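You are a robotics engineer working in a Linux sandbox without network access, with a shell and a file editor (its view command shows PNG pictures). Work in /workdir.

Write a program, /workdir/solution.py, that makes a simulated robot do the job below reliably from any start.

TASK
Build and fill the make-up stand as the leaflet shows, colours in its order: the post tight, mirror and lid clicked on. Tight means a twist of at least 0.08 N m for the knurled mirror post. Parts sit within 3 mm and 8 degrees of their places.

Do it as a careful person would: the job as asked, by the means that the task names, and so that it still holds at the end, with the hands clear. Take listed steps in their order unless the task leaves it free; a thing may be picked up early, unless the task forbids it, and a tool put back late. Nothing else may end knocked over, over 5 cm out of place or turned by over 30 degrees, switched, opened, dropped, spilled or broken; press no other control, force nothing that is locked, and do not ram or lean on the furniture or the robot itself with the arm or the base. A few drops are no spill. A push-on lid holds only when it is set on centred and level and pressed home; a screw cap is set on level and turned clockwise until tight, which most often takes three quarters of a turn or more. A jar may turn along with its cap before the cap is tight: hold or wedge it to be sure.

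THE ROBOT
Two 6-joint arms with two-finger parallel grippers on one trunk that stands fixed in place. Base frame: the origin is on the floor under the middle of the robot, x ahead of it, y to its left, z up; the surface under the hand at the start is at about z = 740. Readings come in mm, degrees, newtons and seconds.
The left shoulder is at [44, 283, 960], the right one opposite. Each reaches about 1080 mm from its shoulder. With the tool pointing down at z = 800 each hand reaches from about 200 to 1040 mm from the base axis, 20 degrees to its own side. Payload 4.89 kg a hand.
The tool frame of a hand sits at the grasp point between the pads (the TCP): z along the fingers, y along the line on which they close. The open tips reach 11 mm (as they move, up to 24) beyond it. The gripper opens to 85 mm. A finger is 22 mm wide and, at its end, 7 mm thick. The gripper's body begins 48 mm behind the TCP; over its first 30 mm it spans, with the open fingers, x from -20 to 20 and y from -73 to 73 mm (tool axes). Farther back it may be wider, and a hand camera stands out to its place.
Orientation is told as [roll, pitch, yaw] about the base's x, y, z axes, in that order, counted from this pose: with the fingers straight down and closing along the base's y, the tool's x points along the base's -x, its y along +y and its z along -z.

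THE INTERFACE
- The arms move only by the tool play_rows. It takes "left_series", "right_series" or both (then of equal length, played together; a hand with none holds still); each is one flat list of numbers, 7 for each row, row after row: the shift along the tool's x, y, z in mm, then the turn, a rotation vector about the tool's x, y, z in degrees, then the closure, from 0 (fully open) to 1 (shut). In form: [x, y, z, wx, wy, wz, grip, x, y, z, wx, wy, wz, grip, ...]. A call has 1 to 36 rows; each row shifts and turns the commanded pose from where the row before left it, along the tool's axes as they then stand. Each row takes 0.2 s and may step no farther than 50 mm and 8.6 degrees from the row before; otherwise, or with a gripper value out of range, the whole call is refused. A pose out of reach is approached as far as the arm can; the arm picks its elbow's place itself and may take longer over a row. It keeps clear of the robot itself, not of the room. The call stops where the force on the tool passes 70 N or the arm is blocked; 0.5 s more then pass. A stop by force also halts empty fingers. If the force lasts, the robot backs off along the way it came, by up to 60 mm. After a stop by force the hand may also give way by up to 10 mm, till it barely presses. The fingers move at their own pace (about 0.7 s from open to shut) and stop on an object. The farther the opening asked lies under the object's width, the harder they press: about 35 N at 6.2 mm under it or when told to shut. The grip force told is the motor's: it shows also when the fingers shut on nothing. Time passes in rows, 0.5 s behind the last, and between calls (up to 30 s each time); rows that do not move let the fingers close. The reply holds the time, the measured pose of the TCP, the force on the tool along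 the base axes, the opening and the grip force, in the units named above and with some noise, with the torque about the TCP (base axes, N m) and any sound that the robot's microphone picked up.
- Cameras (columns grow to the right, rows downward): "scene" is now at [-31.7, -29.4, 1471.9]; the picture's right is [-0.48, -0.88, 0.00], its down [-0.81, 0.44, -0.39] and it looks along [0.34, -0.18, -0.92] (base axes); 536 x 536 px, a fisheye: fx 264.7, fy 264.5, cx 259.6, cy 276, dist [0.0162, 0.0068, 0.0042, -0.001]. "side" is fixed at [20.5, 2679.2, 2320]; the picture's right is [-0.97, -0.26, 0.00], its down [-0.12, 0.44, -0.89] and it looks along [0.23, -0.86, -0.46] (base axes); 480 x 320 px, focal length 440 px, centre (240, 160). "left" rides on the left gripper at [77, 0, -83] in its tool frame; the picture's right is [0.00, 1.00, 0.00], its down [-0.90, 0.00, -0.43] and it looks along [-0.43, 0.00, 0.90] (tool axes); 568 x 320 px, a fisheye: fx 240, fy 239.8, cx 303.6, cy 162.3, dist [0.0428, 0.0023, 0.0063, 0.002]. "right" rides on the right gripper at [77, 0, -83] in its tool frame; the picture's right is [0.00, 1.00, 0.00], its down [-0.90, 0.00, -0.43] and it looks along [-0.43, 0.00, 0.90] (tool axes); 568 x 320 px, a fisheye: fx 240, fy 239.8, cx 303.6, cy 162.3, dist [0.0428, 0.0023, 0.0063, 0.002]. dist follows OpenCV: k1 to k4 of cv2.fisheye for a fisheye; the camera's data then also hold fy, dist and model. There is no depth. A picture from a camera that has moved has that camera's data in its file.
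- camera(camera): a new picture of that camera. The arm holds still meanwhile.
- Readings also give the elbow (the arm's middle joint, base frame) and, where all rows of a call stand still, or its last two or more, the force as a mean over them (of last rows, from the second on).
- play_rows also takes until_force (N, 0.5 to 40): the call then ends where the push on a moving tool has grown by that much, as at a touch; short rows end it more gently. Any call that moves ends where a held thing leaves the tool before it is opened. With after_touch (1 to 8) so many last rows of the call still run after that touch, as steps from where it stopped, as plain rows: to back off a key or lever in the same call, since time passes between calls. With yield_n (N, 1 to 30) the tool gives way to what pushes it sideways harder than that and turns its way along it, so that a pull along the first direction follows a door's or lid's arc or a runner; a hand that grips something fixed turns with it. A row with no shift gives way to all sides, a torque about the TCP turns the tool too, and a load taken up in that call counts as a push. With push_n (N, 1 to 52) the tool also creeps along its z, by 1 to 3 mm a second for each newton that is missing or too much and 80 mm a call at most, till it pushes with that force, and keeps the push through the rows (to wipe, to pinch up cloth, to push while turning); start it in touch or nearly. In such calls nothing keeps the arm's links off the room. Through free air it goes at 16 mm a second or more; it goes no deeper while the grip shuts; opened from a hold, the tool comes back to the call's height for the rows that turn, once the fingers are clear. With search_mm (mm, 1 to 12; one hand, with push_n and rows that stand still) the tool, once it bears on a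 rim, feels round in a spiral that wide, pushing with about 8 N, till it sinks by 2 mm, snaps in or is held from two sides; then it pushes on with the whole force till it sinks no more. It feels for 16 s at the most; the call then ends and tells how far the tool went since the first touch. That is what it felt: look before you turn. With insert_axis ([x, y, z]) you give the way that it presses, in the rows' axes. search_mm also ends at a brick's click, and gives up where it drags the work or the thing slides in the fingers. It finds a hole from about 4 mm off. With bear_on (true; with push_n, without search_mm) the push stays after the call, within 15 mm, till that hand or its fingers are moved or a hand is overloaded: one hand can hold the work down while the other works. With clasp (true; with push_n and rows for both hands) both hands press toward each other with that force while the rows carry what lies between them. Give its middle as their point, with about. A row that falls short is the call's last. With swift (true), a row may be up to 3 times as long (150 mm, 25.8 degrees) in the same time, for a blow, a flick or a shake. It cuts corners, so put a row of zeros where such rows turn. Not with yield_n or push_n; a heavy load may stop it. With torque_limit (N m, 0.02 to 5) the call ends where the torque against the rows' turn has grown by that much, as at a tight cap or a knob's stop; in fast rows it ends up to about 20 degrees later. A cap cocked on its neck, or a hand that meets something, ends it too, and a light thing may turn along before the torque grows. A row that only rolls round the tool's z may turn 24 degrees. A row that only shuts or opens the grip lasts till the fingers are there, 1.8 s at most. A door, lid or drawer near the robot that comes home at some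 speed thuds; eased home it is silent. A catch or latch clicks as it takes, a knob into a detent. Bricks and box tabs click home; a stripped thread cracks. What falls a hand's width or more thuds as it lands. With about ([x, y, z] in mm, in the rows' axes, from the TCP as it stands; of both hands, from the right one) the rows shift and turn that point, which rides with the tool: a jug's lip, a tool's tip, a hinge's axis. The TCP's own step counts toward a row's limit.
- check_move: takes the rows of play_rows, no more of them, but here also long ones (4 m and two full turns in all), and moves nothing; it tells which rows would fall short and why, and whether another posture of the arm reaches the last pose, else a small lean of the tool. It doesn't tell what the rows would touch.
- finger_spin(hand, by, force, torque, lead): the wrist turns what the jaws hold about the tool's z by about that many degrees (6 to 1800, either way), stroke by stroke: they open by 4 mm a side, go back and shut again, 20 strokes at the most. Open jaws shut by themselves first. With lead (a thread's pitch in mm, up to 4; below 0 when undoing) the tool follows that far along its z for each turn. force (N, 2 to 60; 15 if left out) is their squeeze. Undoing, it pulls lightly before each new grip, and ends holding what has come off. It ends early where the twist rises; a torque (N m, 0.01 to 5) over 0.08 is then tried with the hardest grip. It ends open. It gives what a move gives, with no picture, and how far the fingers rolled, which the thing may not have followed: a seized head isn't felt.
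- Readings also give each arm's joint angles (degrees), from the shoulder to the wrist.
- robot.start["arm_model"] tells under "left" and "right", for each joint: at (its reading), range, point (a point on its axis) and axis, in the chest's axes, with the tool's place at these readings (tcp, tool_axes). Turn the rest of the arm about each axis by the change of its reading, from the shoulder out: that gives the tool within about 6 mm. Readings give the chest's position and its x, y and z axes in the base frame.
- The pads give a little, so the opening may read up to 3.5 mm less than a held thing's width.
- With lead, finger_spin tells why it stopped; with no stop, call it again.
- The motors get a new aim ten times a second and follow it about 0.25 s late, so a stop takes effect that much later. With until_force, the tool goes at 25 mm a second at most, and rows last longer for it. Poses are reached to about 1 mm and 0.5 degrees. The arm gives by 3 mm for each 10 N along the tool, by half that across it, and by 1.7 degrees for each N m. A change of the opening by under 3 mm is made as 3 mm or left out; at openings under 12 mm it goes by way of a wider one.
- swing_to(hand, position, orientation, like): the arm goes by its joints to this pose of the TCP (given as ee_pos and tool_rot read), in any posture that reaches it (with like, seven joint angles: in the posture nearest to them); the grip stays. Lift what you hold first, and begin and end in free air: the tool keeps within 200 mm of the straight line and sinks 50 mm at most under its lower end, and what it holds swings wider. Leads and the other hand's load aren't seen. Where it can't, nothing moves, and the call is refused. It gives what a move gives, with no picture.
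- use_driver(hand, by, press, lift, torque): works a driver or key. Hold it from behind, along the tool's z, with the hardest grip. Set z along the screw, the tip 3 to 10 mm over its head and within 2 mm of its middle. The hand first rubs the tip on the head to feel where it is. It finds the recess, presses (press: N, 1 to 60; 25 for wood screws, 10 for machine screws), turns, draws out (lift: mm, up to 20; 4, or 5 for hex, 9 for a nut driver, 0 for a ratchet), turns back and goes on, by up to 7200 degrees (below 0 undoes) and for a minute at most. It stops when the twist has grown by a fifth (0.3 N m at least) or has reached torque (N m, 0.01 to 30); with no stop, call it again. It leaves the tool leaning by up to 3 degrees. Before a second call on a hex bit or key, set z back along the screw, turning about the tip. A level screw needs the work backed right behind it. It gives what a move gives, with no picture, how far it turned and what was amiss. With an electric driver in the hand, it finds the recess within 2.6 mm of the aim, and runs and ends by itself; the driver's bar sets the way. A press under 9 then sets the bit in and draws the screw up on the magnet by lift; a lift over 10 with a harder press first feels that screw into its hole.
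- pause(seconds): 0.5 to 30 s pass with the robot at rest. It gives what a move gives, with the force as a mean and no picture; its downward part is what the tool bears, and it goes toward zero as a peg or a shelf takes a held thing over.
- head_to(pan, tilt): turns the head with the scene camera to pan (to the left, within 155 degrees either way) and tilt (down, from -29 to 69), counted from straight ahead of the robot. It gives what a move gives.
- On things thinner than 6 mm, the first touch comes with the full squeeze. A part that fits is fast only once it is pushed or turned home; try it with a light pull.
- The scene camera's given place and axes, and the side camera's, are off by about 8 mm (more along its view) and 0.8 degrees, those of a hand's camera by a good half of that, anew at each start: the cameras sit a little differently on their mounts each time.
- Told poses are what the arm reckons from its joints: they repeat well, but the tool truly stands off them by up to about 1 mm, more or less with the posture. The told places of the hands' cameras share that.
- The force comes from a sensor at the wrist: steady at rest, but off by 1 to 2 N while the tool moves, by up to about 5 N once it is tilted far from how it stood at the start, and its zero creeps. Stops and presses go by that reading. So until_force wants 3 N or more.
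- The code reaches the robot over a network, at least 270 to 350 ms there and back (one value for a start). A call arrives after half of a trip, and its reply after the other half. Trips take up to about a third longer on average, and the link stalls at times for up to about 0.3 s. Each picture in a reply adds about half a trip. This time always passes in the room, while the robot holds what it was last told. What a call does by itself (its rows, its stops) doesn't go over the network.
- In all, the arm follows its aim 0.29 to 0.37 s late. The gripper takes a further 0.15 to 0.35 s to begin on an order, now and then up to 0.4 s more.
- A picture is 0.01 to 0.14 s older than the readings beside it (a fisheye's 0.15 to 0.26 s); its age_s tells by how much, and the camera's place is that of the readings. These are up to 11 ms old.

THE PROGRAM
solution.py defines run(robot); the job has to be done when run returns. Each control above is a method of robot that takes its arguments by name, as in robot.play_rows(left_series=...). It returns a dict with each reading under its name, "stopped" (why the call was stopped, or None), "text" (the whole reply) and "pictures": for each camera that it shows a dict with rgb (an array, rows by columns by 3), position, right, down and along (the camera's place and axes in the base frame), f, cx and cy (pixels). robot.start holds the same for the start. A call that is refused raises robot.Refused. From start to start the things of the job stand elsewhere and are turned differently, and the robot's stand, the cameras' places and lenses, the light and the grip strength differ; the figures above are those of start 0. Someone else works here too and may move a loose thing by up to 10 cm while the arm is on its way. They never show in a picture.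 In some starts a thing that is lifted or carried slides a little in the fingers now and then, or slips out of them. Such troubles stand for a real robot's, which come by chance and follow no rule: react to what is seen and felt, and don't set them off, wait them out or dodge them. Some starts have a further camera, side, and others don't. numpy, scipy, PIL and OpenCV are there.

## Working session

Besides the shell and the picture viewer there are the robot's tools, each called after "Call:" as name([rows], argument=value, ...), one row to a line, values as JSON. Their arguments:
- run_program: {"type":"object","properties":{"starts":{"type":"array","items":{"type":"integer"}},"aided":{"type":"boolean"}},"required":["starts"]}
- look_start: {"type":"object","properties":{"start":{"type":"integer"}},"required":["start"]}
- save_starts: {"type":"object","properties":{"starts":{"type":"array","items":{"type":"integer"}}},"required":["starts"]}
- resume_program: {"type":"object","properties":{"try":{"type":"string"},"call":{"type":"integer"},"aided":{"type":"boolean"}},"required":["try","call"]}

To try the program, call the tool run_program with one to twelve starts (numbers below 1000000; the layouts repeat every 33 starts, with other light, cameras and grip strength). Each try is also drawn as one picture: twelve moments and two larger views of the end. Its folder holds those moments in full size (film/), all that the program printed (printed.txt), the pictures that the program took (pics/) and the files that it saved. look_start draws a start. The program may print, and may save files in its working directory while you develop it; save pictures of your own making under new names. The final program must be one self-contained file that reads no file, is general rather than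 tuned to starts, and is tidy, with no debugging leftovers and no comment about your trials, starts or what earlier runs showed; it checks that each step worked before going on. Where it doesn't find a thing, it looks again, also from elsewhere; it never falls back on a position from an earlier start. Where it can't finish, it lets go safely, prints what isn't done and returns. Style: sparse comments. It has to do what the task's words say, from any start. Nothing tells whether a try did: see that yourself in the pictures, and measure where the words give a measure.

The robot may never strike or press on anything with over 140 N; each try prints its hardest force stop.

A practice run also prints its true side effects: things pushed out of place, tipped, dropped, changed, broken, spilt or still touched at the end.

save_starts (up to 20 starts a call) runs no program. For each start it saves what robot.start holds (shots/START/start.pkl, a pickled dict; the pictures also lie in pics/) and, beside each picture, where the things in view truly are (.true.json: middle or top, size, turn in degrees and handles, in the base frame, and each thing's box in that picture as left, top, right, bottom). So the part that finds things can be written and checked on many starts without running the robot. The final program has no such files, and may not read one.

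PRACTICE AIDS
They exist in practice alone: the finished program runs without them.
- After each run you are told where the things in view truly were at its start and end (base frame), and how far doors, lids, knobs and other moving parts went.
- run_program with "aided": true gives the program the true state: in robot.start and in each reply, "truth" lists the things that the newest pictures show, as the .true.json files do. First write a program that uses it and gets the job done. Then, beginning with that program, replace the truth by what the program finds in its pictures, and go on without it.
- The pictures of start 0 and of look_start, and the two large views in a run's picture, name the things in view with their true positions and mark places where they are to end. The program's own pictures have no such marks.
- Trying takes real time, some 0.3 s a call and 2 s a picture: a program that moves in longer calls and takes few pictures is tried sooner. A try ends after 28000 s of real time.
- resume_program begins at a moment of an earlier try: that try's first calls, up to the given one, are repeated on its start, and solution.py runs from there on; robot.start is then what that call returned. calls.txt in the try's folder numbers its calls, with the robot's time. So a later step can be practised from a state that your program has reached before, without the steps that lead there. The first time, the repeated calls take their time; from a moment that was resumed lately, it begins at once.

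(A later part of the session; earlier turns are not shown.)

```bash
cd /workdir; sed -n 1,373p src/f_job.py
```

```text
# ---------------------------------------------------------------- the robot's skills

SURVEY = ((600, 330, 1020, 0, 85), (620, 60, 1020, 0, 55), (790, 150, 980, 90, 85), (830, 400, 980, -90, 30))
FOUND, SURE = 0.3, 0.45
MOVED = 7
TWIST, PITCH = 0.14, 1.25


class Worker:
    def __init__(self, robot):
        self.world, self.surveys, self.misses = World(), 0, 0
        self.arms = [Arm(robot, side, self.world) for side in SIDES]
        self.arms[0].other, self.arms[1].other = self.arms[::-1]

    def holder(self):
        return next((arm for arm in self.arms if arm.held), None)

    def survey(self):
        """Pictures of the whole table, from other places each time."""
        views, stray = [], np.array([-15, 40, 10]) * (self.surveys % 3) * (-1) ** self.surveys
        self.surveys += 1
        for arm, (x, y, z, yaw, opening) in itertools.product(self.arms, SURVEY):
            arm.opening = opening
            arm.move(arm.within_reach(tool_pose((x, y * SIDES[arm.side], z) + stray, yaw * SIDES[arm.side])))
            views.append(arm.look())
        return views

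    def look_round(self, spot, height, arm=None):
        """Pictures of a spot from three sides."""
        arm = arm or self.holder() or self.arms[int(spot[1] < 0)]
        arm.opening, views = arm.opening if arm.held else 85, []
        for yaw in (80, 0, -80):
            tool = tool_pose((*spot[:2], height), yaw + yaw_of(np.c_[spot - arm.shoulder]))
            for rise in (0, 25, 50, 80, 120):
                with contextlib.suppress(NoWay):
                    arm.move(arm.within_reach(shifted(tool, 15 * tool[:3, 0] + rise * Z)), least=8)
                    views.append(arm.look())
                    break
        return views

    def calibrate(self, arm):
        """Measures how the arm's camera sits on its mount, from close views of the base."""
        base = self.world.base
        for _ in range(3):
            views = self.look_round(base.centre, 865, arm)
            if views and max(self.track(view, base) for view in views[::-1][:1] + views[:1]) < MOVED:
                self.world.calibrate(views, (4, 3, 2, 2))
                log("mount", arm.side, arm.mount[:3, 3], turn_of(arm.mount[:3, :3]), base.at[:3, 3])  #D
                return

    def overviews(self, thing):
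        """Pictures in which to search for a thing: round where it was last seen, of the whole table, round the base."""
        world = self.world
        if thing.last_seen is not None:
            yield self.look_round(thing.last_seen, 930), (thing.last_seen, 300)
        if not self.holder():
            yield self.survey(), None
        for x, y in itertools.product((-130, 130), (-90, 90)) if world.base.at is not None else ():
            spot = apply(world.base.at, (x, y, 0))
            yield self.look_round(spot, 930), (spot, 300)

    def find(self, thing, guesses=()):
        """Searches for a thing, and checks each likely place from close by."""
        world, ruled_out, best = self.world, [], (FOUND, None)
        loose = thing not in (world.base, world.rack)
        if loose and thing.at is not None:
            world.lose(thing)
        elif thing.at is not None:
            thing.last_seen = thing.centre
        for views, near in self.overviews(thing):
            if loose and near:
                self.review_carriers(views, near[0])
            for _ in range(3):
                if not views or world.locate(thing, views, near, loose, guesses, ruled_out) < FOUND / 2:
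                    break
                ruled_out.append(thing.centre)
                close = self.look_round(thing.centre, thing.centre[2] + thing.shape.size + 35) or views
                rating = world.locate(thing, close, (thing.centre, 90), loose, guesses)
                if rating > SURE:
                    world.attach(thing)
                    return self.review_parts(views if near else close, thing.centre, thing)
                best = max(best, (rating, thing.at), key=lambda pair: pair[0])
            if loose:
                thing.at = None
        if best[1] is None:
            raise Missing(f"the {thing.name} can't be found")
        world.put(thing, best[1])

    def review_carriers(self, views, spot):
        for carrier in self.world.base, self.world.rack:
            if norm((carrier.centre - spot)[:2]) < 130 + carrier.shape.size and self.world.refine(carrier, views) < FOUND:
                self.find(carrier)

    def review_parts(self, views, spot, *known):
        """Notes what has been knocked out of place round a spot."""
        world = self.world
        for thing in filter(is_round, world.scene(*known, *(arm.held for arm in self.arms))):
            if norm(thing.centre - spot) < 250 and world.colour_score(thing, views) < -0.2:
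                log("knocked", thing.name, world.colour_score(thing, views))  #D
                before = thing.at
                if world.locate(thing, views, (thing.centre, 250), True, [before]) < SURE:
                    thing.at = before
                    if thing not in world.carrier:
                        world.lose(thing)
                elif mismatch(thing, thing.at, before)[0] > 4:
                    world.carrier.pop(thing, None)

    def reassess(self, arm):
        """Looks over the place where a hand has met something."""
        spot, arm.upset = arm.upset, None
        with contextlib.suppress(NoWay):
            arm.back_off(80)
        views = self.look_round(spot, 950, arm)
        if views:
            self.review_carriers(views, spot)
            self.review_parts(views, spot)

    def track(self, view, thing):
        """Brings a thing's pose up to date, looking all round if in doubt, and gives how far that moved it."""
        world, before, points = self.world, thing.at, thing.shape.skin(12)[0]

        def shift():
            return np.median(norm(apply(thing.at, points) - apply(before, points)))
        rating = world.track(thing, view)
        log("  track", thing.name, round(rating, 2), (thing.at - before)[:3, 3])  #D
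        if world.check_ends(thing, [view]) or rating < FOUND or shift() > MOVED:
            self.find(thing, [before, thing.at])
            thing.at = aligned(thing, thing.at, before)
        return shift()

    def watch(self, arm, thing):
        """Makes sure that a thing is still where it was, and gives the picture."""
        view, here, opening = arm.look(), arm.aim, arm.opening
        if self.track(view, self.world.carrier.get(thing, thing)) > MOVED:
            raise Moved(f"the {thing.name} is not where it was")
        if arm.aim is here:
            return view
        arm.opening = opening
        arm.move(here)
        return arm.look()

    def close_on(self, arm, thing, grasp):
        """Goes the last bit to a grasp and shuts the fingers."""
        tool = thing.at @ grasp.tool
        if arm.go(tool, step=3, until_force=6):
            if norm((arm.at - tool)[:3, 3]) > 4:
                raise Trouble(f"the fingers met something on their way to the {thing.name}")
            arm.go(shifted(arm.aim, 0.8 * Z))
        elif kind(thing) == "divider" and grasp.width > 4 and arm.go(shifted(tool, -4 * Z), step=1.2, until_force=4):
            arm.go(shifted(arm.aim, 1.5 * Z))
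        arm.grip(grasp.width - 7)
        slip = (inv(tool) @ arm.at)[:3, 3]
        log("  gripped", arm.width, slip, arm.force)  #D
        if not max(grasp.width - 4, 2) < arm.width < grasp.width + 2.5:
            arm.grip(grasp.opening)
            raise Trouble(f"the fingers missed the {thing.name}")
        arm.grasp = grasp.tool @ pose(slip * (1, 0, 1))

    def take_hold(self, thing, way):
        """Looks from over the carrier's load and again from over the thing, then takes hold of it."""
        world, arm, tool = self.world, way.arm, thing.at @ way.grasp.tool
        tips, back = apply(tool, (0, 0, tip_reach(way.grasp.width)))[2], backwards(tool)
        high, low = (max(35, max(map(top_of, things)) + 15 - tips)
                     for things in (world.group(world.carrier.get(thing, thing)), [thing]))
        arm.opening = way.grasp.opening
        log("pick", thing.name, arm.side, round(way.cost, 1), "tilt", round(angle(tool[:3, 2], -Z)), "yaw", round(yaw_of(tool[:3, :3] @ DOWN)), tool[:3, 3])  #D
        for rise in (high, low) if high > low + 30 else (low,):
            arm.move(arm.within_reach(shifted(tool, rise * back)))
            self.watch(arm, thing)
        tool = thing.at @ way.grasp.tool
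        try:
            arm.go(shifted(tool, 0.8 * low * back))
            self.close_on(arm, thing, way.grasp)
        except Trouble:
            arm.barred.append(tool)
            arm.upset = tool[:3, 3]
            if thing not in (world.base, world.rack):
                thing.taken_from = thing.at
                world.lose(thing)
            raise

    def pick(self, thing, way):
        self.take_hold(thing, way)
        self.world.carrier.pop(thing, None)
        way.arm.held, thing.taken_from, self.misses = thing, thing.at, 0
        way.arm.back_off(25)

    def slide(self, carrier, site):
        way = plan(self.arms, carrier, carrier.at, site)
        if not way:
            raise Trouble(f"the {carrier.name} can't be taken hold of")
        self.take_hold(carrier, way)
        arm = way.arm
        arm.play(between(carrier.at, site, 5, 2) @ arm.grasp, until_force=20)
        self.world.put(carrier, arm.at @ inv(arm.grasp))
        self.world.put(carrier, standing(*carrier.at[:2, 3], yaw_of(carrier.at)))
        arm.grip(way.grasp.opening)
        arm.back_off(60)
        self.track(arm.look(), carrier)

    def drag(self, thing, arm, tool, shift):
        log("drag", thing.name, arm.side, tool[:3, 3], tool[:3, 2], shift)  #D
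        arm.grip(0)
        arm.move(shifted(tool, 35 * Z))
        self.watch(arm, thing)
        arm.go(shifted(tool, 10 * Z), step=5, until_force=6)
        self.touch_down(arm, tool)
        arm.bear_down(shifted(arm.aim, np.linspace(0, 1, 36)[:, None] * shift), push_n=6)
        thing.at = shifted(thing.at, shift)
        arm.back_off(40)

    def hand_over(self, thing, give, meeting, take):
        giver, taker = give.arm, take.arm
        self.pick(thing, give)
        giver.move(meeting @ giver.grasp)
        taker.opening = take.grasp.opening
        log("handover", giver.aim[:3, 2], (meeting @ take.grasp.tool)[:3, 2])  #D
        try:
            taker.move(thing.at @ take.grasp.tool @ pose(-55 * Z))
            fit([taker.look()], [thing, giver.hand], [([thing], giver.at, (2, 2, 2, 2, 3, 2))], (7, 5, 3, 2))
            taker.go(thing.at @ take.grasp.tool @ pose(-40 * Z))
            self.close_on(taker, thing, take.grasp)
        except Trouble:
            taker.go(taker.aim @ pose(-50 * Z), step=10)
            taker.park()
            raise
        giver.release(give.grasp.opening)
        taker.held, thing.taken_from = thing, thing.at
        giver.go(giver.aim @ pose(-70 * Z), step=10)
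        giver.park()

    def sight(self, arm, seat):
        """Measures the seat and the thing in the hand in one picture, and gives how far the thing has slid."""
        world, thing = self.world, arm.held
        view = self.watch(arm, seat.anchor) if seat.anchor else arm.look()
        if seat.anchor in world.carrier:
            world.refine(seat.anchor, [view], (1, 1, 0.01, 0.01, 0.01, 0.01), (4, 2, 2))
        before, points = thing.at, thing.shape.skin(12)[0]
        world.locate_in_hand(thing, view)
        arm.grasp = inv(thing.at) @ arm.at
        return norm(apply(thing.at, points) - apply(before, points)).max()

    def hover(self, arm, seat, steepest):
        """Brings the held thing over its seat, and gives the turn in which it is to go in."""
        thing = arm.held
        for _ in range(3):
            costs = hold_costs(arm, thing, seat.at, Grasp(arm.grasp, arm.width, 0, None), steepest)
            if costs.min() == np.inf:
                raise NoWay(f"the {thing.name} can't be put there as it is held")
            costs += angle((seat.at @ turns_of(thing) @ arm.grasp)[:, :3, 0], arm.aim[:3, 0]) / 200
            turn = turns_of(thing)[costs.argmin()]
            log("place", thing.name, arm.side, round(costs.min(), 1), "yaw", round(yaw_of((seat.at @ turn @ arm.grasp)[:3, :3] @ DOWN)), seat.at[:3, 3])  #D
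            arm.move(shifted(seat.at @ turn @ arm.grasp, (seat.entry + SAG + 8) * Z))
            if self.sight(arm, seat) < 5:
                arm.go(shifted(seat.at @ turn @ arm.grasp, (seat.entry + 7) * Z), step=3, until_force=6)
                if self.sight(arm, seat) < 3:
                    return turn
        raise Trouble(f"the {thing.name} keeps sliding in the fingers")

    def place(self, arm, seat, steepest=STEEPEST):
        thing, width = arm.held, arm.width
        turn, arm.heard = self.hover(arm, seat, steepest), ""
        if seat.anchor and kind(thing) == "divider":
            self.slot_in(arm, seat.at @ turn, seat.entry > FRAME_DEPTH)
        else:
            home = seat.at @ turn @ arm.grasp
            arm.settle(shifted(home, (seat.entry + 4) * Z))
            self.sink(arm, home, min((seat.entry + seat.catch) / 2, seat.catch + 6) if seat.anchor else 12)
        threaded = seat.anchor and kind(thing) == "post"
        if threaded:
            self.screw(arm)
        fast = threaded or not seat.catch or self.click(arm, 7)
        if not fast and not self.misses:
            raise Trouble(f"the {thing.name} does not click on")
        arm.release(width + LEAVE_GAP)
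        thing.at = seat.at @ turn
        arm.back_off(45)
        if not fast:
            self.push_home(arm, thing)

    def touch_down(self, arm, home, force=4):
        """Lowers the hand till it bears, and gives how far above home that is."""
        if not arm.go(shifted(arm.aim, -((arm.aim - home)[2, 3] + 30) * Z), step=1.2, until_force=force):
            raise Trouble("the hand finds no support")
        log("  lowered", (inv(home) @ arm.at)[:3, 3])  #D
        return (arm.at - home)[2, 3]

    def sink(self, arm, home, limit):
        """Lowers the held thing till it bears, and feels for the way in if that is too high up."""
        if self.touch_down(arm, home) > limit:
            arm.bear_down(np.array([arm.aim] * 2), push_n=9, search_mm=4)
            if (arm.at - home)[2, 3] > limit:
                raise Trouble(f"the {arm.held.name} does not go in")

    def wipe(self, arm, goal, stations):
        """Leads the held divider through stations, each reached in so many rows.

        A station gives the heights of the near and the far end over the frame, the shifts along and across,
        and how wide the divider wipes along, across, and with its far end."""
        half, end = arm.held.shape.high[0], np.sign(arm.grasp[0, 0])
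        counts, *columns = np.array(stations, float).T
        rows = np.arange(1, counts.sum() + 1)
        near, far, along, across, *widths = (np.interp(rows, np.cumsum(counts), column) for column in columns)
        stir, sway, swing = (width * np.sin(2 * np.pi * rows / period) for width, period in zip(widths, (12, 14, 17)))
        shifts = np.c_[end * (along + stir), across + sway + swing / 2, FRAME_DEPTH + (near + far) / 2]
        turns = np.degrees(end * np.c_[0 * rows, far - near, -swing] / (2 * half))
        if arm.play(goal @ pose(shifts, rot(turns)) @ arm.grasp, until_force=18):
            raise Trouble(f"the {arm.held.name} does not go in")
        log("  wiped", stations[-1][1:3], (inv(arm.aim) @ arm.at)[:3, 3] * (-end, 1, -1), arm.force @ arm.at[:3, :3] * (-end, 1, -1), end * (np.array(arm.reading[arm.side + "_ft_torque"]) @ arm.at[:3, :3]))  #D

    def straddle(self, arm, goal):
        """Wipes a short divider to and fro on the long one till its notch slips over it."""
        for width in 2.6, 4.5:
            self.wipe(arm, goal, [(0, 21, 21, 0, 8, 0, 0, 0), (6, 18, 18, 0, 8, width, 0, 0), (42, 10, 10, 0, 8, width, 0, 0),
                                  (24, 7, 7, 0, 8, 0.3, 0, 0)])
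            if (arm.at - arm.aim)[2, 3] < 3.5:
                return

    def slot_in(self, arm, goal, crossing):
        """Levels a divider on the frame beside its grooves, then eases it in: near end, far end, middle."""
        if crossing:
            self.straddle(arm, goal)
        else:
            self.wipe(arm, goal, [(0, 7, 7, 0, 0, 0, 0, 0), (6, 7, 7, 0, 8, 0, 0, 0)])
        level = goal @ pose(FRAME_DEPTH * Z) @ arm.grasp
        self.touch_down(arm, level)
        arm.go(shifted(arm.aim, -8.5 * Z), step=1)
        slid = (arm.at - level)[2, 3]
        log("  lowered", np.array([0, 0, -slid]), arm.force)  #D
        arm.go(shifted(arm.aim, ((arm.at - arm.aim)[2, 3] + 2) * Z), step=3)
        if not -3.5 < slid < 9:
            raise Trouble(f"the {arm.held.name} does not bear on the frame")
        arm.grasp, play = pose(slid * Z) @ arm.grasp, 2.5 if crossing else 3.4
        self.wipe(arm, goal, [(0, 2, 2, 0, 8, 0, 0, 0), (10, 1.5, 5, 0, 0, 0, 0, 0), (3, 1.5, 5, 0, 0, 0, 2, 0),
                              (18, 0.5, 5, -2.4, 0, 0, 2, 0), (32, -2.5, 3, -play, 0, 0, 2, 0),
                              (21, -2.5, 2.5, play, 0, 0, 1.8, 0), (14, -1.8, 1.5, play, 0, 0, 0.4, 0),
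                              (8, -1.8, 0, play + 0.2, 0, 0, 0, 2.5), (43, -1.8, -2.2, play + 0.5, 0, 0, 0, 2.5),
                              (4, -2, -2.4, play, 0, 1.2, 1.2, 1.5), (58, -4.5, -4.5, play - 0.5, 0, 1.8, 1.6, 2),
                              (5, -5, -5, play - 0.5, 0, 0, 0, 0)])
        if self.touch_down(arm, goal @ arm.grasp) > 3.3:
            raise Trouble(f"the {arm.held.name} does not go in")

    def click(self, arm, steps):
        """Presses down, a little harder with each step, and tells whether a snap was heard."""
        for _ in range(steps):
            arm.go(shifted(arm.aim, -2 * Z), step=1)
            log("  press", arm.at[:3, 3], arm.force)  #D
            if "snap" in arm.heard or arm.force[2] > 42:
                break
        arm.go(shifted(arm.aim, (arm.at - arm.aim)[2, 3] * Z), step=2)
        return "snap" in arm.heard

    def push_home(self, arm, thing):
        """Presses on a part's top with the shut fingers, which can push harder than they can hold."""
        self.watch(arm, thing)
        top = pose(apply(thing.at, thing.shape.high * Z), arm.aim[:3, :3]) @ pose(-tip_reach(0) * Z)
        arm.go(shifted(top, 22 * Z), step=8)
        arm.grip(0)
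        self.touch_down(arm, top)
        fast = self.click(arm, 14)
        arm.back_off(30)
        if not fast:
            raise Trouble(f"the {thing.name} does not click on")

    def screw(self, arm):
        arm.held = None
        for _ in range(3):
            arm.call("finger_spin", hand=arm.side, by=1300, force=20, torque=TWIST, lead=PITCH)
            if "torque asked for" in arm.reading["text"]:
                return
        raise Trouble("the post does not get tight")
```

```bash
cd /workdir; sed -n 1,352p src/g_job.py
```

```text
# ---------------------------------------------------------------- the job

class Job(Worker):
    def __init__(self, robot):
        super().__init__(robot)
        self.seats, self.rack_home = {}, None

    def take_stock(self):
        """Finds everything, reads the leaflet and measures the cameras."""
        world, views = self.world, self.survey()
        world.table = Table(views)
        for carrier in world.base, world.rack:
            if world.locate(carrier, views) < FOUND:
                self.find(carrier)
            world.calibrate(views, (8, 5, 3, 2))
        for thing in world.things.values():
            if thing.at is None and world.locate(thing, views) < FOUND:
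                thing.at = None
        world.calibrate(views, (4, 3, 2))
        log("table", world.table.__dict__)  #D
        orders = world.read_leaflet(views)
        for thing in world.things.values():
            if thing.at is None:
                self.find(thing)
        for arm in self.arms[::-1]:
            self.calibrate(arm)
        self.lay_out(orders)

    def lay_out(self, orders):
        """The parts' places, in the order of the leaflet's steps."""
        things, base = self.world.things, self.world.base
        seats = {"long divider": Seat(standing(0, FRAME_Y, 0, PLATE), base, FRAME_DEPTH)}
        for name, x in zip(("first", "second", "third"), (0, -36, 36)):
            seats[name + " short divider"] = Seat(standing(x, FRAME_Y, 90, PLATE), base, 30)
        seats["post"] = Seat(standing(0, STUD_Y, 0, PLATE), base, 10, 4)
        seats["mirror"] = Seat(standing(0, STUD_Y, 0, PLATE + 62.5), base, 13, 3)
        seats["cup"] = Seat(standing(-108, RING_Y, 0, PLATE), base, 6)
        seats["pot"] = Seat(standing(108, RING_Y, 0, PLATE), base, 6)
        seats["lid"] = Seat(standing(0, 0, 0, 50), things["pot"], 5, 1.5)
        for row, y in ROWS.items():
            for hue, x in zip(orders[row], COLUMNS):
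                seats[f"{hue} {row}"] = Seat(standing(x, y, 0, PLATE), base, 30)
        self.seats = {things[name]: seat for name, seat in seats.items()}

    @staticmethod
    def steepest(thing):
        return 5 if kind(thing) == "post" else 35

    def fittings(self):
        """For each part and grasp, the tool poses on the base that put it in among the parts before it."""
        base, fittings = self.world.base, {}
        stand = [Thing(base.name, base.shape, standing(0, 0))]
        for thing, seat in self.seats.items():
            at, fittings[thing] = stand[0 if seat.anchor is base else -1].at @ seat.offset, []
            for grasp in grasps_of(thing):
                if angle(grasp.tool[:3, 2], -Z) < self.steepest(thing) and grasp.cost < 1.2:
                    tools = at @ turns_of(thing) @ grasp.tool
                    points, radii = hand_points(round(grasp.width + LEAVE_GAP))
                    clear = clearance(apply(tools, points), radii, stand) > 1.5
                    fittings[thing].append((grasp, inv(stand[0].at) @ tools[clear]))
            stand.append(Thing(thing.name, thing.shape, at))
        return fittings

    def fitters(self, thing):
        """The arms that can reach a part's place."""
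        tools = self.world.base.at @ np.concatenate([tools for _, tools in self.fittings[thing]])
        return [arm for arm in self.arms if effort(arm, tools).min() < np.inf]

    def make_room(self, carrier, needs):
        for _ in range(6):
            site, blockers = best_site(self.world, self.arms, carrier, needs)
            if np.allclose(site, carrier.at):
                return
            way = [Thing(carrier.name, carrier.shape, at) for at in between(carrier.at, site, 30, 10)]
            for blocker in blockers:
                if not self.restage(blocker, self.arms, keep_out=way):
                    raise Trouble(f"the {blocker.name} can't be moved out of the way")
            self.slide(carrier, site)

    def arrange(self):
        """Slides the rack and the base, where that is needed, to where the arms can work on them."""
        world, arms, parts = self.world, self.arms, self.undone()
        if self.holder():
            self.put_down(self.holder())
        for part in parts:
            if part.at is None:
                self.recover(part)
        racked = [thing for thing in parts if world.carrier.get(thing) is world.rack]
        if racked:
            before = world.rack.at
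            tools = [thing.at @ np.concatenate([turns_of(thing) @ grasp.tool for grasp, _ in self.fittings[thing]])
                     for thing in racked]
            self.make_room(world.rack, [(inv(before) @ poses, dict.fromkeys(arms, 0)) for poses in tools])
            if self.rack_home is None and not np.allclose(before, world.rack.at):
                self.rack_home = before
        needs = []
        for thing in parts:
            ways = {arm: [tools for grasp, tools in self.fittings[thing]
                          if hold_costs(arm, thing, thing.at, grasp).min() < np.inf] for arm in arms}
            if thing in racked and any(ways.values()):
                taker = max(arms, key=lambda arm: len(ways[arm]))
                needs.append((np.concatenate(ways[taker]), {taker: 0, taker.other: np.inf}))
            else:
                needs.append((np.concatenate([tools for _, tools in self.fittings[thing]]),
                              {arm: 0 if ways[arm] else 3 for arm in arms}))
        self.make_room(world.base, needs)

    def lay_downs(self, arm, thing, keep_out):
        """Poses in the open at which an arm can let go of a thing: upright, any way up, and just over the table."""
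        users, rests = self.fitters(thing) or self.arms, RESTS[kind(thing)]
        for tilts, rise in ((0,), 0), (rests, 0), (rests, 5):
            yield from (shifted(at, rise * Z) for at in stagings(self.world, thing, tilts, users, keep_out, arm))

    def put_down(self, arm, keep_out=()):
        """Frees a hand by setting what it holds on the table, and sees how that has come to rest."""
        thing = arm.held
        for at in self.lay_downs(arm, thing, keep_out):
            with contextlib.suppress(NoWay):
                self.place(arm, Seat(at))
            if not arm.held:
                return self.find(thing, [at])
        raise Trouble(f"there is no place to put the {thing.name} down")

    def takings(self, thing):
        return sorted((way for arm in self.arms for way in holds(arm, thing, thing.at)), key=lambda way: way.cost)

    def restage(self, thing, users, goal=None, keep_out=()):
        """Moves a thing to where, and turns it to how, one of the users can take it on to the goal; tells if it could."""
        def onward(at):
            return goal is None or plan(users, thing, at, goal, self.steepest(thing))

        def carry(at):
            way = plan(self.arms, thing, thing.at, at)
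            if way:
                self.pick(thing, way)
                self.place(way.arm, Seat(at))
            return way

        takings = self.takings(thing)
        if not takings:
            return False
        upright = list(itertools.islice(filter(onward, stagings(self.world, thing, (0,), users, keep_out)), 4))
        if any(map(carry, upright)):
            return True
        if upright and is_round(thing) and kind(thing) != "lid":
            for at in stagings(self.world, thing, (max(RESTS[kind(thing)][:2]),), users, keep_out):
                if plan(self.arms, thing, at, upright[0]) and carry(at):
                    return True
        for at, giver in itertools.product([goal][:goal is not None] + upright[:1], self.arms):
            handover = plan_handover(giver, thing, at, self.steepest(thing))
            if handover:
                self.hand_over(thing, *handover)
                if at is not goal:
                    self.place(giver.other, Seat(at))
                return True
        for way in takings[:6]:
            if any(hold_costs(way.arm, thing, at, way.grasp, STEEPEST).min() < np.inf
                   for at in self.lay_downs(way.arm, thing, keep_out)):
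                self.pick(thing, way)
                self.put_down(way.arm, keep_out)
                return True
        return False

    def crowd(self, thing, at, distance):
        """The parts that could be taken away from round a pose of a thing and from over it, the nearest first."""
        points, undone = apply(shifted(at, np.outer((0, 25, 50), Z)), thing.shape.skin(12)[0]), self.undone()
        gaps = {other: other.distance(points).min() for other in self.seats if other is not thing and other.at is not None
                and (other in undone or kind(other) in ("cup", "polish", "lipstick"))}
        return [other for other in sorted(gaps, key=gaps.get) if gaps[other] < distance]

    def clear_around(self, thing):
        """Moves other parts away till the hand has room to take a part and to put it in its place."""
        goal, earlier = self.seats[thing].at, list(self.seats)[:list(self.seats).index(thing)]
        keep_out = [Thing("spot", Shape(rod("table", 90, (0, 1))), standing(*at[:2, 3])) for at in (thing.at, goal)]
        if self.takings(thing):
            others = [other for other in self.crowd(thing, goal, 90) if other not in earlier]
            if any(self.restage(other, self.arms, keep_out=keep_out) for other in others):
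                return
        else:
            crowd = self.crowd(thing, thing.at, 90)[:4]
            for count in range(1, len(crowd) + 1):
                with self.world.without(crowd[:count]):
                    helps = self.takings(thing)
                if helps and all(self.restage(other, self.arms, keep_out=keep_out) for other in crowd[:count]) and (
                        self.restage(thing, self.arms, keep_out=keep_out)):
                    return
        way = thing not in self.world.carrier and plan_drag(self.world, self.arms, thing)
        if way:
            self.drag(thing, *way)
        self.find(thing)
        raise Trouble(f"the {thing.name} can't be taken")

    def undone(self):
        return [thing for thing in self.seats if self.world.carrier.get(thing) is not self.world.base]

    def in_place(self, thing):
        goal = self.seats[thing].at
        offset = thing.centre - apply(goal, thing.shape.centre)
        jammed = kind(thing) == "divider" and offset[2] > 1.5
        return not jammed and norm(offset * (1, 1, 0.7)) < 2.6 and mismatch(thing, thing.at, goal)[1] < 6

    def sits(self, thing, views):
        """Whether the pictures show a part in its place."""
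        world, start, ideas = self.world, thing.at, []
        for rise in (0, 8, 16) if kind(thing) == "divider" else (0,):
            thing.at = shifted(start, rise * Z)
            ideas.append((world.refine(thing, views, SETTLED, (4, 3, 2)) - rise / 200, thing.at))
        edges, thing.at = max(ideas, key=lambda idea: idea[0])
        world.check_ends(thing, views)
        log("  seated", thing.name, round(edges, 2), round(world.colour_score(thing, views), 2), apply(inv(self.seats[thing].at) @ thing.at, thing.shape.centre) - thing.shape.centre, round(mismatch(thing, thing.at, self.seats[thing].at)[1], 1))  #D
        return edges + world.colour_score(thing, views) / 2 > 0.1 and self.in_place(thing)

    def approve(self, thing, views=()):
        """Counts a part as done if it is seen in its place, from all round if need be."""
        world, at = self.world, thing.at
        world.carrier[thing] = world.base
        if not (views and self.sits(thing, views)):
            thing.at = at
            views = self.look_round(thing.centre, 880) or views
            if not (views and world.refine(world.base, views) > FOUND and self.sits(thing, views)):
                self.find(thing, [thing.at])
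                if not self.in_place(thing):
                    return
                world.carrier[thing] = world.base
        if kind(thing) in ("divider", "post", "mirror"):
            thing.at = aligned(thing, self.seats[thing].at, thing.at)

    def recover(self, thing):
        """Finds a part that has fallen. One that has dropped neatly into its place may stay there."""
        seat = self.seats[thing]
        self.find(thing, [at for at in (thing.taken_from, seat.at) if at is not None])
        if thing is self.undone()[0] and not seat.catch and self.in_place(thing):
            self.approve(thing)

    def advance(self, thing):
        """Takes one step towards having a part in its place."""
        world, seat, arm, divider = self.world, self.seats[thing], self.holder(), kind(thing) == "divider"
        if arm and (arm.held is not thing or self.misses >= (1 if divider else 2)):
            self.misses = 0
            self.put_down(arm)
            return self.inspect(["divider"]) if divider else None  # one that jams may lift the others
        for part in self.undone():
            if part.at is None:
                return self.recover(part)
        if not arm:
            if any(self.restage(other, self.arms) for other in self.crowd(thing, seat.at, 2)):
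                return
            way = plan(self.arms, thing, thing.at, seat.at, self.steepest(thing))
            if not way:
                return self.prepare(thing)
            self.pick(thing, way)
            arm = way.arm
        try:
            self.place(arm, seat, self.steepest(thing))
        except NoWay:
            return self.put_down(arm) if arm.held else None
        view = arm.look()
        self.track(view, world.base)
        self.approve(thing, [] if divider else [view])

    def prepare(self, thing):
        """Does something about a part that no arm can take straight to its place."""
        racked, goal = self.world.carrier.get(thing) is self.world.rack, self.seats[thing]
        if racked or not self.fitters(thing):
            self.arrange()
            if plan(self.arms, thing, thing.at, goal.at, self.steepest(thing)):
                return
        if racked or not self.restage(thing, self.fitters(thing), goal.at):
            self.clear_around(thing)

    def persist(self, step, finished=None):
        """Repeats a step, whatever goes wrong in it, till it runs through or, if there is a test, till that is passed."""
        for arm in self.arms:
            arm.barred = []
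        troubles = collections.Counter()
        for _ in range(30):
            if finished and finished():
                return
            try:
                for arm in self.arms:
                    if arm.upset is not None:
                        self.reassess(arm)
                step()
                if not finished:
                    return
            except Exception as trouble:
                log("TROUBLE", trouble if isinstance(trouble, Trouble) else "BUG " + __import__("traceback").format_exc())  #D
                self.misses += not isinstance(trouble, Moved)
                self.withdraw()
                troubles[str(trouble)] += 1
                if troubles[str(trouble)] >= getattr(trouble, "patience", 3):
                    raise
        raise Trouble("a step keeps failing")

    def withdraw(self):
        for arm in self.arms:
            if arm.aim[2, 3] < TABLE + 200:
                with contextlib.suppress(Trouble):
                    arm.back_off(30)

    def inspect(self, kinds=("mirror", "cup", "pot", "lid", *ROWS)):
        """Looks once more at the parts that count as done. Without the long divider, nothing after it counts."""
        world, base = self.world, self.world.base
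        views = self.look_round(apply(base.at, (0, FRAME_Y, 0)), 900)
        if views:
            world.refine(base, views)
        for thing in self.seats:
            if kind(thing) in kinds and thing not in self.undone():
                self.approve(thing, views)
        if world.things["long divider"] in self.undone():
            world.carrier = {thing: carrier for thing, carrier in world.carrier.items() if carrier is not base}

    def build(self):
        world = self.world
        self.persist(self.take_stock)
        self.persist(self.arrange)
        for _ in range(3):
            for part in self.seats:
                self.persist(lambda: self.advance(self.undone()[0]), lambda: part not in self.undone())
            self.persist(self.inspect)
            if not self.undone():
                break
        if self.rack_home is not None:
            self.persist(lambda: self.slide(world.rack, self.rack_home),
                         lambda: mismatch(world.rack, world.rack.at, self.rack_home)[0] < 15)

    def leave(self):
        """Sets down whatever is still held and takes the hands away."""
        for arm in self.arms:
            with contextlib.suppress(Trouble):
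                if arm.held:
                    self.put_down(arm)
            with contextlib.suppress(Trouble):
                if arm.held:
                    arm.go(shifted(arm.aim, -250 * Z), step=4, until_force=4)
                    arm.release(arm.width + LEAVE_GAP)
                    arm.back_off(60)
                arm.park()


def run(robot):
    job = Job(robot)
    try:
        job.build()
    except Exception as trouble:
        print("Stopped:", trouble)
    job.leave()
    if job.undone() or not job.seats:
        print("Not done:", ", ".join(thing.name for thing in job.undone()) or "the whole stand")
```

```bash
cd /workdir; sed -n 1,243p src/d_arm.py
```

```text
# ---------------------------------------------------------------- arms

LIMITS = np.array([(-170, 170), (-95, 112), (2, 164), (-66, 273), (16, 135), (-171, 171)])
SAG = 16  # room kept under a carried thing, which may slide down in the fingers


def tool_pose(position, yaw=0.0, pitch=0.0):
    return pose(position, rot(yaw * Z) @ rot(pitch * Y) @ DOWN)


def backwards(tools):
    """The way on which a hand comes and goes: as near to straight up as the pads allow."""
    return unit(Z - tools[..., :3, 1] * tools[..., 2, 1, None])


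@functools.cache
def hand_points(width):
    """Points on the gripper, each with the radius that it stands for."""
    shape, tip = hand_shape(width), tip_reach(width)
    fine, coarse = shape.skin(4)[0], shape.skin(14)[0]
    fine, coarse = fine[fine[:, 2] > tip - 25], coarse[coarse[:, 2] <= tip - 25]
    return np.vstack([fine, coarse]), np.r_[np.zeros(len(fine)), np.minimum((tip - 25 - coarse[:, 2]) / 6 + 1, 7)]


class Arm:
    def __init__(self, robot, side, world):
        self.robot, self.side, self.world, self.reading = robot, side, world, robot.start
        self.shoulder = np.array([60, 420 * SIDES[side], 960])
        self.flange = np.array([-X, -SIDES[side] * Z, -SIDES[side] * Y])
        self.aim, self.opening, self.mount = self.at, min(85.0, self.width), np.eye(4)
        self.rest = tool_pose((450, 520 * SIDES[side], 1050))
        self.held = self.grasp = self.other = self.upset = self.tint = None
        self.heard, self.barred = "", []

    @property
    def at(self):
        turn = Rotation.from_euler("xyz", self.reading[self.side + "_tool_rot"], degrees=True)
        return pose(self.reading[self.side + "_ee_pos"], turn.as_matrix() @ DOWN)

    @property
    def width(self):
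        return float(np.clip(self.reading[self.side + "_width"], 0, 85))

    @property
    def hand(self):
        return Thing("hand", hand_shape(round(self.width)), self.at)

    @property
    def force(self):
        return np.array(self.reading[self.side + "_force"])

    def posture(self, tools):
        """Joint angles, the reach to spare, and points along the wrist and forearm."""
        s, wrist = SIDES[self.side], tools[:, :3, 3] - 242 * tools[:, :3, 2] - self.shoulder
        heading = np.arctan2(wrist[:, 1], wrist[:, 0]) + s * np.arcsin(np.minimum(134 / norm(wrist[:, :2]), 1))
        plane = rot(np.degrees(heading)[:, None] * Z)
        local = np.swapaxes(plane, 1, 2) @ tools[:, :3, :3] @ self.flange
        lean, roll = np.arctan2(s * local[:, 0, 1], s * local[:, 2, 1]), np.arctan2(s * local[:, 1, 0], -s * local[:, 1, 2])
        out, across = plane[:, :, 0], plane[:, :, 1]
        knuckle = wrist - 100 * (np.cos(lean)[:, None] * out - np.sin(lean)[:, None] * Z)
        x, z = (knuckle * out).sum(1), knuckle[:, 2]
        bend = np.arccos(np.clip((x * x + z * z - 425 ** 2 - 392 ** 2) / (2 * 425 * 392), -1, 1))
        lift = np.arctan2(x, z) - np.arctan2(392 * np.sin(bend), 425 + 392 * np.cos(bend))
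        joints = np.degrees(np.c_[heading, lift, bend, lift + bend - lean, np.arccos(np.clip(local[:, 1, 1], -1, 1)), roll])
        end, elbow = x[:, None] * out + z[:, None] * Z, 425 * (np.sin(lift)[:, None] * out + np.cos(lift)[:, None] * Z)
        links = [wrist + 70 * tools[:, :3, 2], wrist, knuckle, knuckle + 30 * s * -across, (knuckle + end) / 2]
        links += [end + share * (elbow - end) for share in (0, 0.2, 0.4, 0.7)]
        spare = np.where(((joints > LIMITS[:, 0]) & (joints < LIMITS[:, 1])).all(1), 817 - np.hypot(x, z), -99)
        return joints, spare, np.stack(links, 1) + self.shoulder

    def spare(self, tools):
        return self.posture(tools.reshape(-1, 4, 4))[1].reshape(tools.shape[:-2])

    def body(self, tools, width):
        points, radii = hand_points(round(width))
        links = self.posture(tools)[2]
        return np.hstack([apply(tools, points), links]), np.r_[radii, np.full(links.shape[1], 62.0)]

    def room(self, tools, width, things, **options):
        rooms = batched(lambda part: clearance(*self.body(part, width), things, **options), tools.reshape(-1, 4, 4), 200)
        return rooms.reshape(tools.shape[:-2])

    def obstacles(self, *without):
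        return self.world.scene(self.held, *without) + self.world.fixtures + [self.other.hand]

    def call(self, control, **arguments):
        try:
            self.reading = getattr(self.robot, control)(**arguments)
        except self.robot.Refused as refusal:
            self.aim = self.at
            raise Trouble(f"{control} was refused: {refusal}") from None
        if self.reading["stopped"] or control == "finger_spin" or "push_n" in arguments:
            self.aim = self.at
        self.heard += "".join(line for line in self.reading["text"].splitlines() if line.startswith("heard"))
        if self.reading["stopped"] or "heard" in self.reading["text"] or control == "finger_spin" or "push_n" in arguments: log("  ", self.side, self.reading["time_s"], self.at[:3, 3], self.force, self.width, [l[:400] for l in self.reading["text"].split("\n") if not l.startswith(("left", "right", "chest", "head ", "time_s", "truth")) and "as much as was asked" not in l])  #D
        if self.held:
            self.held.at = self.at @ inv(self.grasp)
            if "left the tool" in (self.reading["stopped"] or "") or self.width < 1.5:
                thing, self.held = self.held, None
                self.world.lose(thing)
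                raise Trouble(f"the {thing.name} slipped out of the fingers")
        return self.reading["stopped"]

    def play(self, tools, **options):
        """Runs through the poses, a row each, and tells whether it was stopped. Shifts count in whole tenths."""
        tools = through(self.aim, tools, 48, 8.3)
        for i in range(0, len(tools), 36):
            start, rows = self.aim, []
            for tool in tools[i:i + 36]:
                step = inv(self.aim) @ tool
                shift, turn = step[:3, 3].round(1), turn_of(step[:3, :3]).round(2)
                self.aim = self.aim @ pose(shift, rot(turn))
                rows += [*shift.tolist(), *turn.tolist(), 1 - self.opening / 85]
            line, straight = unit((self.aim - start)[:3, 3]), np.allclose(start[:3, :3], self.aim[:3, :3], atol=0.01)
            axes, stopped = self.aim[:3, :3], self.call("play_rows", **{self.side + "_series": rows}, **options)
            if stopped:
                if straight and "row's line" in stopped:
                    self.aim = pose(start[:3, 3] + line * (line @ (self.at - start)[:3, 3]), axes)
                return True
        return False

    def go(self, tool, step=40, turn_step=8, **options):
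        return self.play(between(self.aim, tool, step, turn_step), **options)

    def bear_down(self, tools, **options):
        self.play(tools, insert_axis=(-Z @ self.aim[:3, :3]).tolist(), **options)

    def settle(self, tool):
        """Goes to a pose nearby, and makes up for what the hand falls short of it."""
        for target in range(3):
            miss = (tool - self.at)[:3, 3]
            log("  settle", miss, turn_of(tool[:3, :3] @ self.at[:3, :3].T))  #D
            if target and norm(miss * (1, 1, 0.6)) < 0.5 or self.go(
                    shifted(self.aim, 0.7 * miss) if target else tool, step=2, until_force=7):
                return

    def follow(self, tools, wary=0):
        """Runs through poses in free air; so near to the last one, it goes slowly and stops at a touch."""
        def miss():
            return norm((self.at - tools[-1])[:3, 3])
        tools = np.concatenate([tools, tools[-1:]])
        near = norm((tools - tools[-1])[:, :3, 3]) < wary
        fast, slow = np.split(tools, [np.argmax(near) if wary else len(tools)])
        stopped = len(fast) and self.play(fast) or len(slow) and self.play(slow, until_force=10)
        if not stopped and miss() > 1.6:
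            stopped = self.play(tools[[-1, -1]])
        if not stopped and 1.6 < miss() < 15:
            log("  resync", (self.at - tools[-1])[:3, 3])  #D
            self.aim = self.at
            stopped = self.go(tools[-1], step=3)
        if stopped or miss() > 4 or norm(turn_of(self.at[:3, :3].T @ tools[-1][:3, :3])) > 2.5:
            log("short", self.side, tools[-1][:3, 3], self.at[:3, 3], self.reading["stopped"], self.reading["text"][-300:])  #D
            self.aim = self.at
            if stopped:
                self.upset = self.at[:3, 3]
                raise Trouble(f"the {self.side} hand met something")
            raise NoWay(f"the {self.side} arm fell short")

    def back_off(self, distance):
        self.follow(between(self.aim, self.within_reach(shifted(self.aim, distance * backwards(self.aim))), 8, 8))

    def grip(self, opening):
        self.opening = float(np.clip(opening, 0, 85))
        self.play(self.aim[None].copy())

    def release(self, opening):
        self.held = None
        self.grip(opening)

    def path_room(self, tools):
        room = self.room(tools, max(self.width, self.opening), self.obstacles())
        if self.held:
            points = apply(tools @ inv(self.grasp), self.held.shape.skin(5)[0])
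            sag = np.clip(norm((tools - self.aim)[:, :2, 3]) - 3, 0, SAG)
            points = np.hstack([points, points - sag[:, None, None] * Z])
            room = np.minimum(room, clearance(points, np.zeros(points.shape[1]), self.obstacles()))
        return room

    def sweep(self, start, end, bulge):
        """Poses from start to end in which the wrist's joints turn evenly, drawn in where they would be out of reach."""
        ends, shift = self.posture(np.array([start, end]))[0], (end - start)[:3, 3]
        count = 1 + int(max(np.hypot(norm(shift), 3 * bulge) / (25 if self.held else 45),
                            norm(turn_of(start[:3, :3].T @ end[:3, :3])) / 5.5, np.abs(ends[1] - ends[0])[4:].max() / 7))
        share = np.arange(1, count + 1)[:, None] / count
        places = start[:3, 3] + share * shift + bulge * np.sin(np.pi * share) * unit(np.cross(shift, Z))
        heading, lift, bend, pitch, tilt, roll = (ends[0] + share * (ends[1] - ends[0])).T[..., None]
        wrist = rot((lift + bend - pitch) * Y) @ rot(SIDES[self.side] * tilt * X) @ rot(roll * Y) @ self.flange.T
        for _ in range(3):
            tools = self.within_reach(pose(places, rot(heading * Z) @ wrist))
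            heading = self.posture(tools)[0][:, :1]
        return np.concatenate([tools[:-1], end[None]])

    def route(self, target, least=-1):
        """The lowest clear way to a pose that has at least so much room: up, across and down. Loads go round what is tall."""
        start = self.aim
        ends = self.path_room(np.array([start, target]))
        if ends[1] < least:
            raise NoWay(f"the {self.side} hand has no room there")
        ways = itertools.product((-15, 0, 15, 30, 50, 75, 100, 140, 190), (0, 60, -60, 120, -120) if self.held else (0,))
        for margin, (rise, bulge) in itertools.product((12, 4), sorted(ways, key=lambda way: way[0] + abs(way[1]) / 3)):
            corners = np.array([start, target])
            if rise >= 0:
                corners = self.within_reach(shifted(corners, (corners[:, 2, 3].max() + rise - corners[:, 2, 3, None]) * Z))
            up, down = (between(a, b, 22, 8)[:None if norm((a - b)[:3, 3]) > 0.1 else 0]
                        for a, b in ((start, corners[0]), (corners[1], target)))
            tools = np.concatenate([up, self.sweep(*corners, bulge), down])
            if self.spare(tools[1:]).min(initial=9) > 1 and (not bulge or self.world.table.margin(tools[:, :3, 3]).min() > 40):
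                dense = through(start, tools, 14, 8)
                need = np.min([np.full(len(dense), margin)] + [
                    room - 1.5 + 0.3 * np.maximum(norm((dense - end)[:, :2, 3]) - 5, 0)
                    for room, end in zip(ends, (start, target))], 0)
                if (self.path_room(dense) >= need).all():
                    return tools
        raise NoWay(f"the {self.side} arm finds no clear way")

    def within_reach(self, tools):
        inward = unit((self.shoulder - tools[..., :3, 3]) * (1, 1, 0))
        options = shifted(tools[..., None, :, :], np.arange(0, 160, 4)[:, None] * inward[..., None, :])
        return shifted(tools, 4 * np.argmax(self.spare(options) > 3, -1)[..., None] * inward)

    def move(self, target, **options):
        if not self.other.held:
            self.other.park()
        try:
            self.follow(self.route(target, **options), 110 * (target[2, 3] < TABLE + 175))
        except Trouble:
            self.barred.append(target)
            raise

    def park(self):
        if norm((self.aim - self.rest)[:3, 3]) > 20:
            self.follow(self.route(self.rest))

    def look(self):
        self.play(self.aim[None].copy())
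        reply = self.robot.camera(camera=self.side)
        view = View(reply["pictures"][self.side], self.mount, self.tint, self.at, self.width)
        if self.tint is None:
            self.tint = view.white
        keep(view, self, reply.get("truth"))  #D
        return view
```

```bash
cd /workdir; cat mstat.py; python mstat.py 021 028 036 | cut -c1-200 | head -50; cat seatstat.py
```

```text
import re,glob,sys,numpy as np
for run in sys.argv[1:]:
  for f in sorted(glob.glob(f'runs/{run}_*/log.txt')):
    out=[];on=False;tilt=''
    for l in open(f):
        if l.startswith('pick mirror'): out.append('PICK t'+re.search(r'tilt (\d+)',l)[1])
        if l.startswith('place'): on=l.startswith('place mirror') and '816' in l; P=[]
        if l.startswith('pick'): on=False
        if not on: continue
        v=lambda k=0:np.array(re.findall(r'\[([-\d. e]+)\]',l)[k].split(),float)
        if l.startswith('place'): out.append('|')
        elif l.startswith('  in hand') and ('slide 0.0 swing 0 ' not in l): out.append('S'+'/'.join(re.search(r'slide (\S+) swing (\S+)',l).groups()))
        elif l.startswith('  lowered'): a=v();out.append(f'h{np.sign(-a[2])*np.hypot(a[0],a[2]):.1f}');P=[]
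        elif 'felt' in l or 'search' in l or 'spiral' in l: out.append('search')
        elif l.startswith('  press'):
            P.append((v(0),v(1)))
            if out[-1].startswith('p'): out.pop()
            out.append(f'p{len(P)}:{P[-1][1][2]:.0f}N,dz{P[-1][0][2]-P[0][0][2]:.1f},side{np.hypot(*P[-1][1][:2]):.0f}')
        elif 'snap' in l: out.insert(-1,'SNAP')
        elif l.startswith('TROUBLE'): out.append('X')
    print(f[5:-8].replace('_start',' '),*out)
021 110 PICK t0 | h9.1 SNAP p6:20N,dz-3.5,side6
021 113 PICK t0 | h9.0 SNAP p5:21N,dz-2.1,side5
021 114 PICK t15 | h-0.8 SNAP p7:23N,dz-1.1,side2
021 116 PICK t15 | h-1.1 p7:20N,dz-2.0,side2 h0.7 SNAP p7:21N,dz-1.3,side0
021 117 PICK t0 | h-0.6 SNAP p7:21N,dz-1.6,side4
021 118 PICK t0 | h8.9 SNAP p5:22N,dz-1.1,side0
021 119 PICK t0 | h-0.8 SNAP p7:23N,dz-1.0,side4
021 120 PICK t15 | S6.0/0 | h-6.7 SNAP p7:23N,dz-1.5,side3
021 121 PICK t0 | h-0.8 SNAP p7:21N,dz-1.7,side2
021 122 PICK t30 | h9.6 SNAP p5:21N,dz-1.2,side4
021 123 PICK t0 | h-0.7 SNAP p7:21N,dz-1.4,side2
021 124 PICK t0 | h8.7 p7:20N,dz-2.2,side2 h-1.1 SNAP p7:22N,dz-1.7,side2
028 165 PICK t30 | h8.9 SNAP p5:24N,dz-0.6,side6
028 167 PICK t0 | h-1.0 p7:20N,dz-2.7,side1 X | h-3.6 SNAP p7:19N,dz-3.7,side2
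028 168 PICK t0 | S3.0/0 h-1.0 SNAP p7:22N,dz-1.1,side2
028 171 PICK t0 | h-0.9 SNAP p7:21N,dz-1.4,side3
028 172 PICK t15 | h8.8 SNAP p5:21N,dz-1.6,side6
028 175 PICK t15 | h9.0 SNAP p5:22N,dz-1.1,side7
028 178 PICK t15 | h-0.9 p7:19N,dz-2.4,side1 X | h-3.4 p7:19N,dz-2.2,side1 h1.4 SNAP p8:23N,dz-1.3,side2
028 181 PICK t30 | h-0.9 SNAP p7:21N,dz-1.2,side4
028 182 PICK t15 | h-0.7 p7:19N,dz-3.0,side1 X | h-3.6 p7:19N,dz-2.8,side1 h1.1 SNAP p7:22N,dz-1.4,side2
028 183 PICK t0 | h-1.0 SNAP p7:22N,dz-1.2,side2
036 168 PICK t0 | h-1.0 SNAP p7:22N,dz-1.3,side3
036 2030 PICK t15 | h9.3 SNAP p5:23N,dz-1.1,side6
036 2031 PICK t0 | h-0.7 SNAP p7:24N,dz-1.2,side3
036 2047 PICK t0 | h-1.3 SNAP p7:24N,dz-1.3,side6
036 2051 PICK t0 | h-0.9 SNAP p6:21N,dz-1.1,side2
036 2053 PICK t15 | h9.0 p7:20N,dz-0.4,side2 X | h10.8 p7:20N,dz-0.4,side3 h1.2 SNAP p8:22N,dz-1.2,side2
036 2087 PICK t0 | h9.4 SNAP p4:21N,dz-1.0,side5
036 2100 PICK t15 | h-0.6 SNAP p7:23N,dz-1.4,side3
036 2108 PICK t0 | S6.0/0 | h-7.0 p7:23N,dz-0.4,side2 X | h-6.9 SNAP p7:22N,dz-1.3,side3
036 2115 PICK t0 | h-0.8 SNAP p7:23N,dz-1.6,side2
import re,glob,sys,numpy as np,collections
D=collections.defaultdict(list)
for run in sys.argv[1:]:
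  for f in sorted(glob.glob(f'runs/{run}_*/log.txt')):
    for l in open(f):
        m=re.match(r'  seated ([a-z ]+) (\S+) (\S+) \[(.*)\] (\S+)',l)
        if m:
            k=m[1].split()[-1] if 'long' not in m[1] else 'long'
            D[k].append((*map(float,m[4].split()),float(m[5]),f[5:-8]))
for k,v in D.items():
    a=np.array([x[:4] for x in v]);xy=np.hypot(a[:,0],a[:,1])
    print(k,len(a),'xy',np.percentile(xy,[50,95,99,100]).round(1),'z',np.percentile(a[:,2],[0,1,5,50,95,99,100]).round(1),'ang',np.percentile(a[:,3],[50,95,99,100]).round(1))
    print('    ',[(x[2],x[3],x[4]) for x in v if abs(x[2])>2.0][:8])
```

```bash
cd /workdir; ls runs | tail -5; ls runs/040*
```

```text
040_start305
040_start306
040_start307
040_start308
040_start309
runs/040_start300:
calls.txt
film
film.png
pics
printed.txt
solution.py

runs/040_start301:
calls.txt
film
film.png
pics
printed.txt
solution.py

runs/040_start302:
calls.txt
film
film.png
pics
printed.txt
solution.py

runs/040_start303:
calls.txt
film
film.png
pics
printed.txt
solution.py

runs/040_start304:
calls.txt
film
film.png
pics
printed.txt
solution.py

runs/040_start305:
calls.txt
film
film.png
pics
printed.txt
solution.py

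runs/040_start306:
calls.txt
film
film.png
pics
printed.txt
solution.py

runs/040_start307:
calls.txt
film
film.png
pics
printed.txt
solution.py

runs/040_start308:
calls.txt
film
film.png
pics
printed.txt
solution.py

runs/040_start309:
calls.txt
film
film.png
pics
printed.txt
solution.py
```

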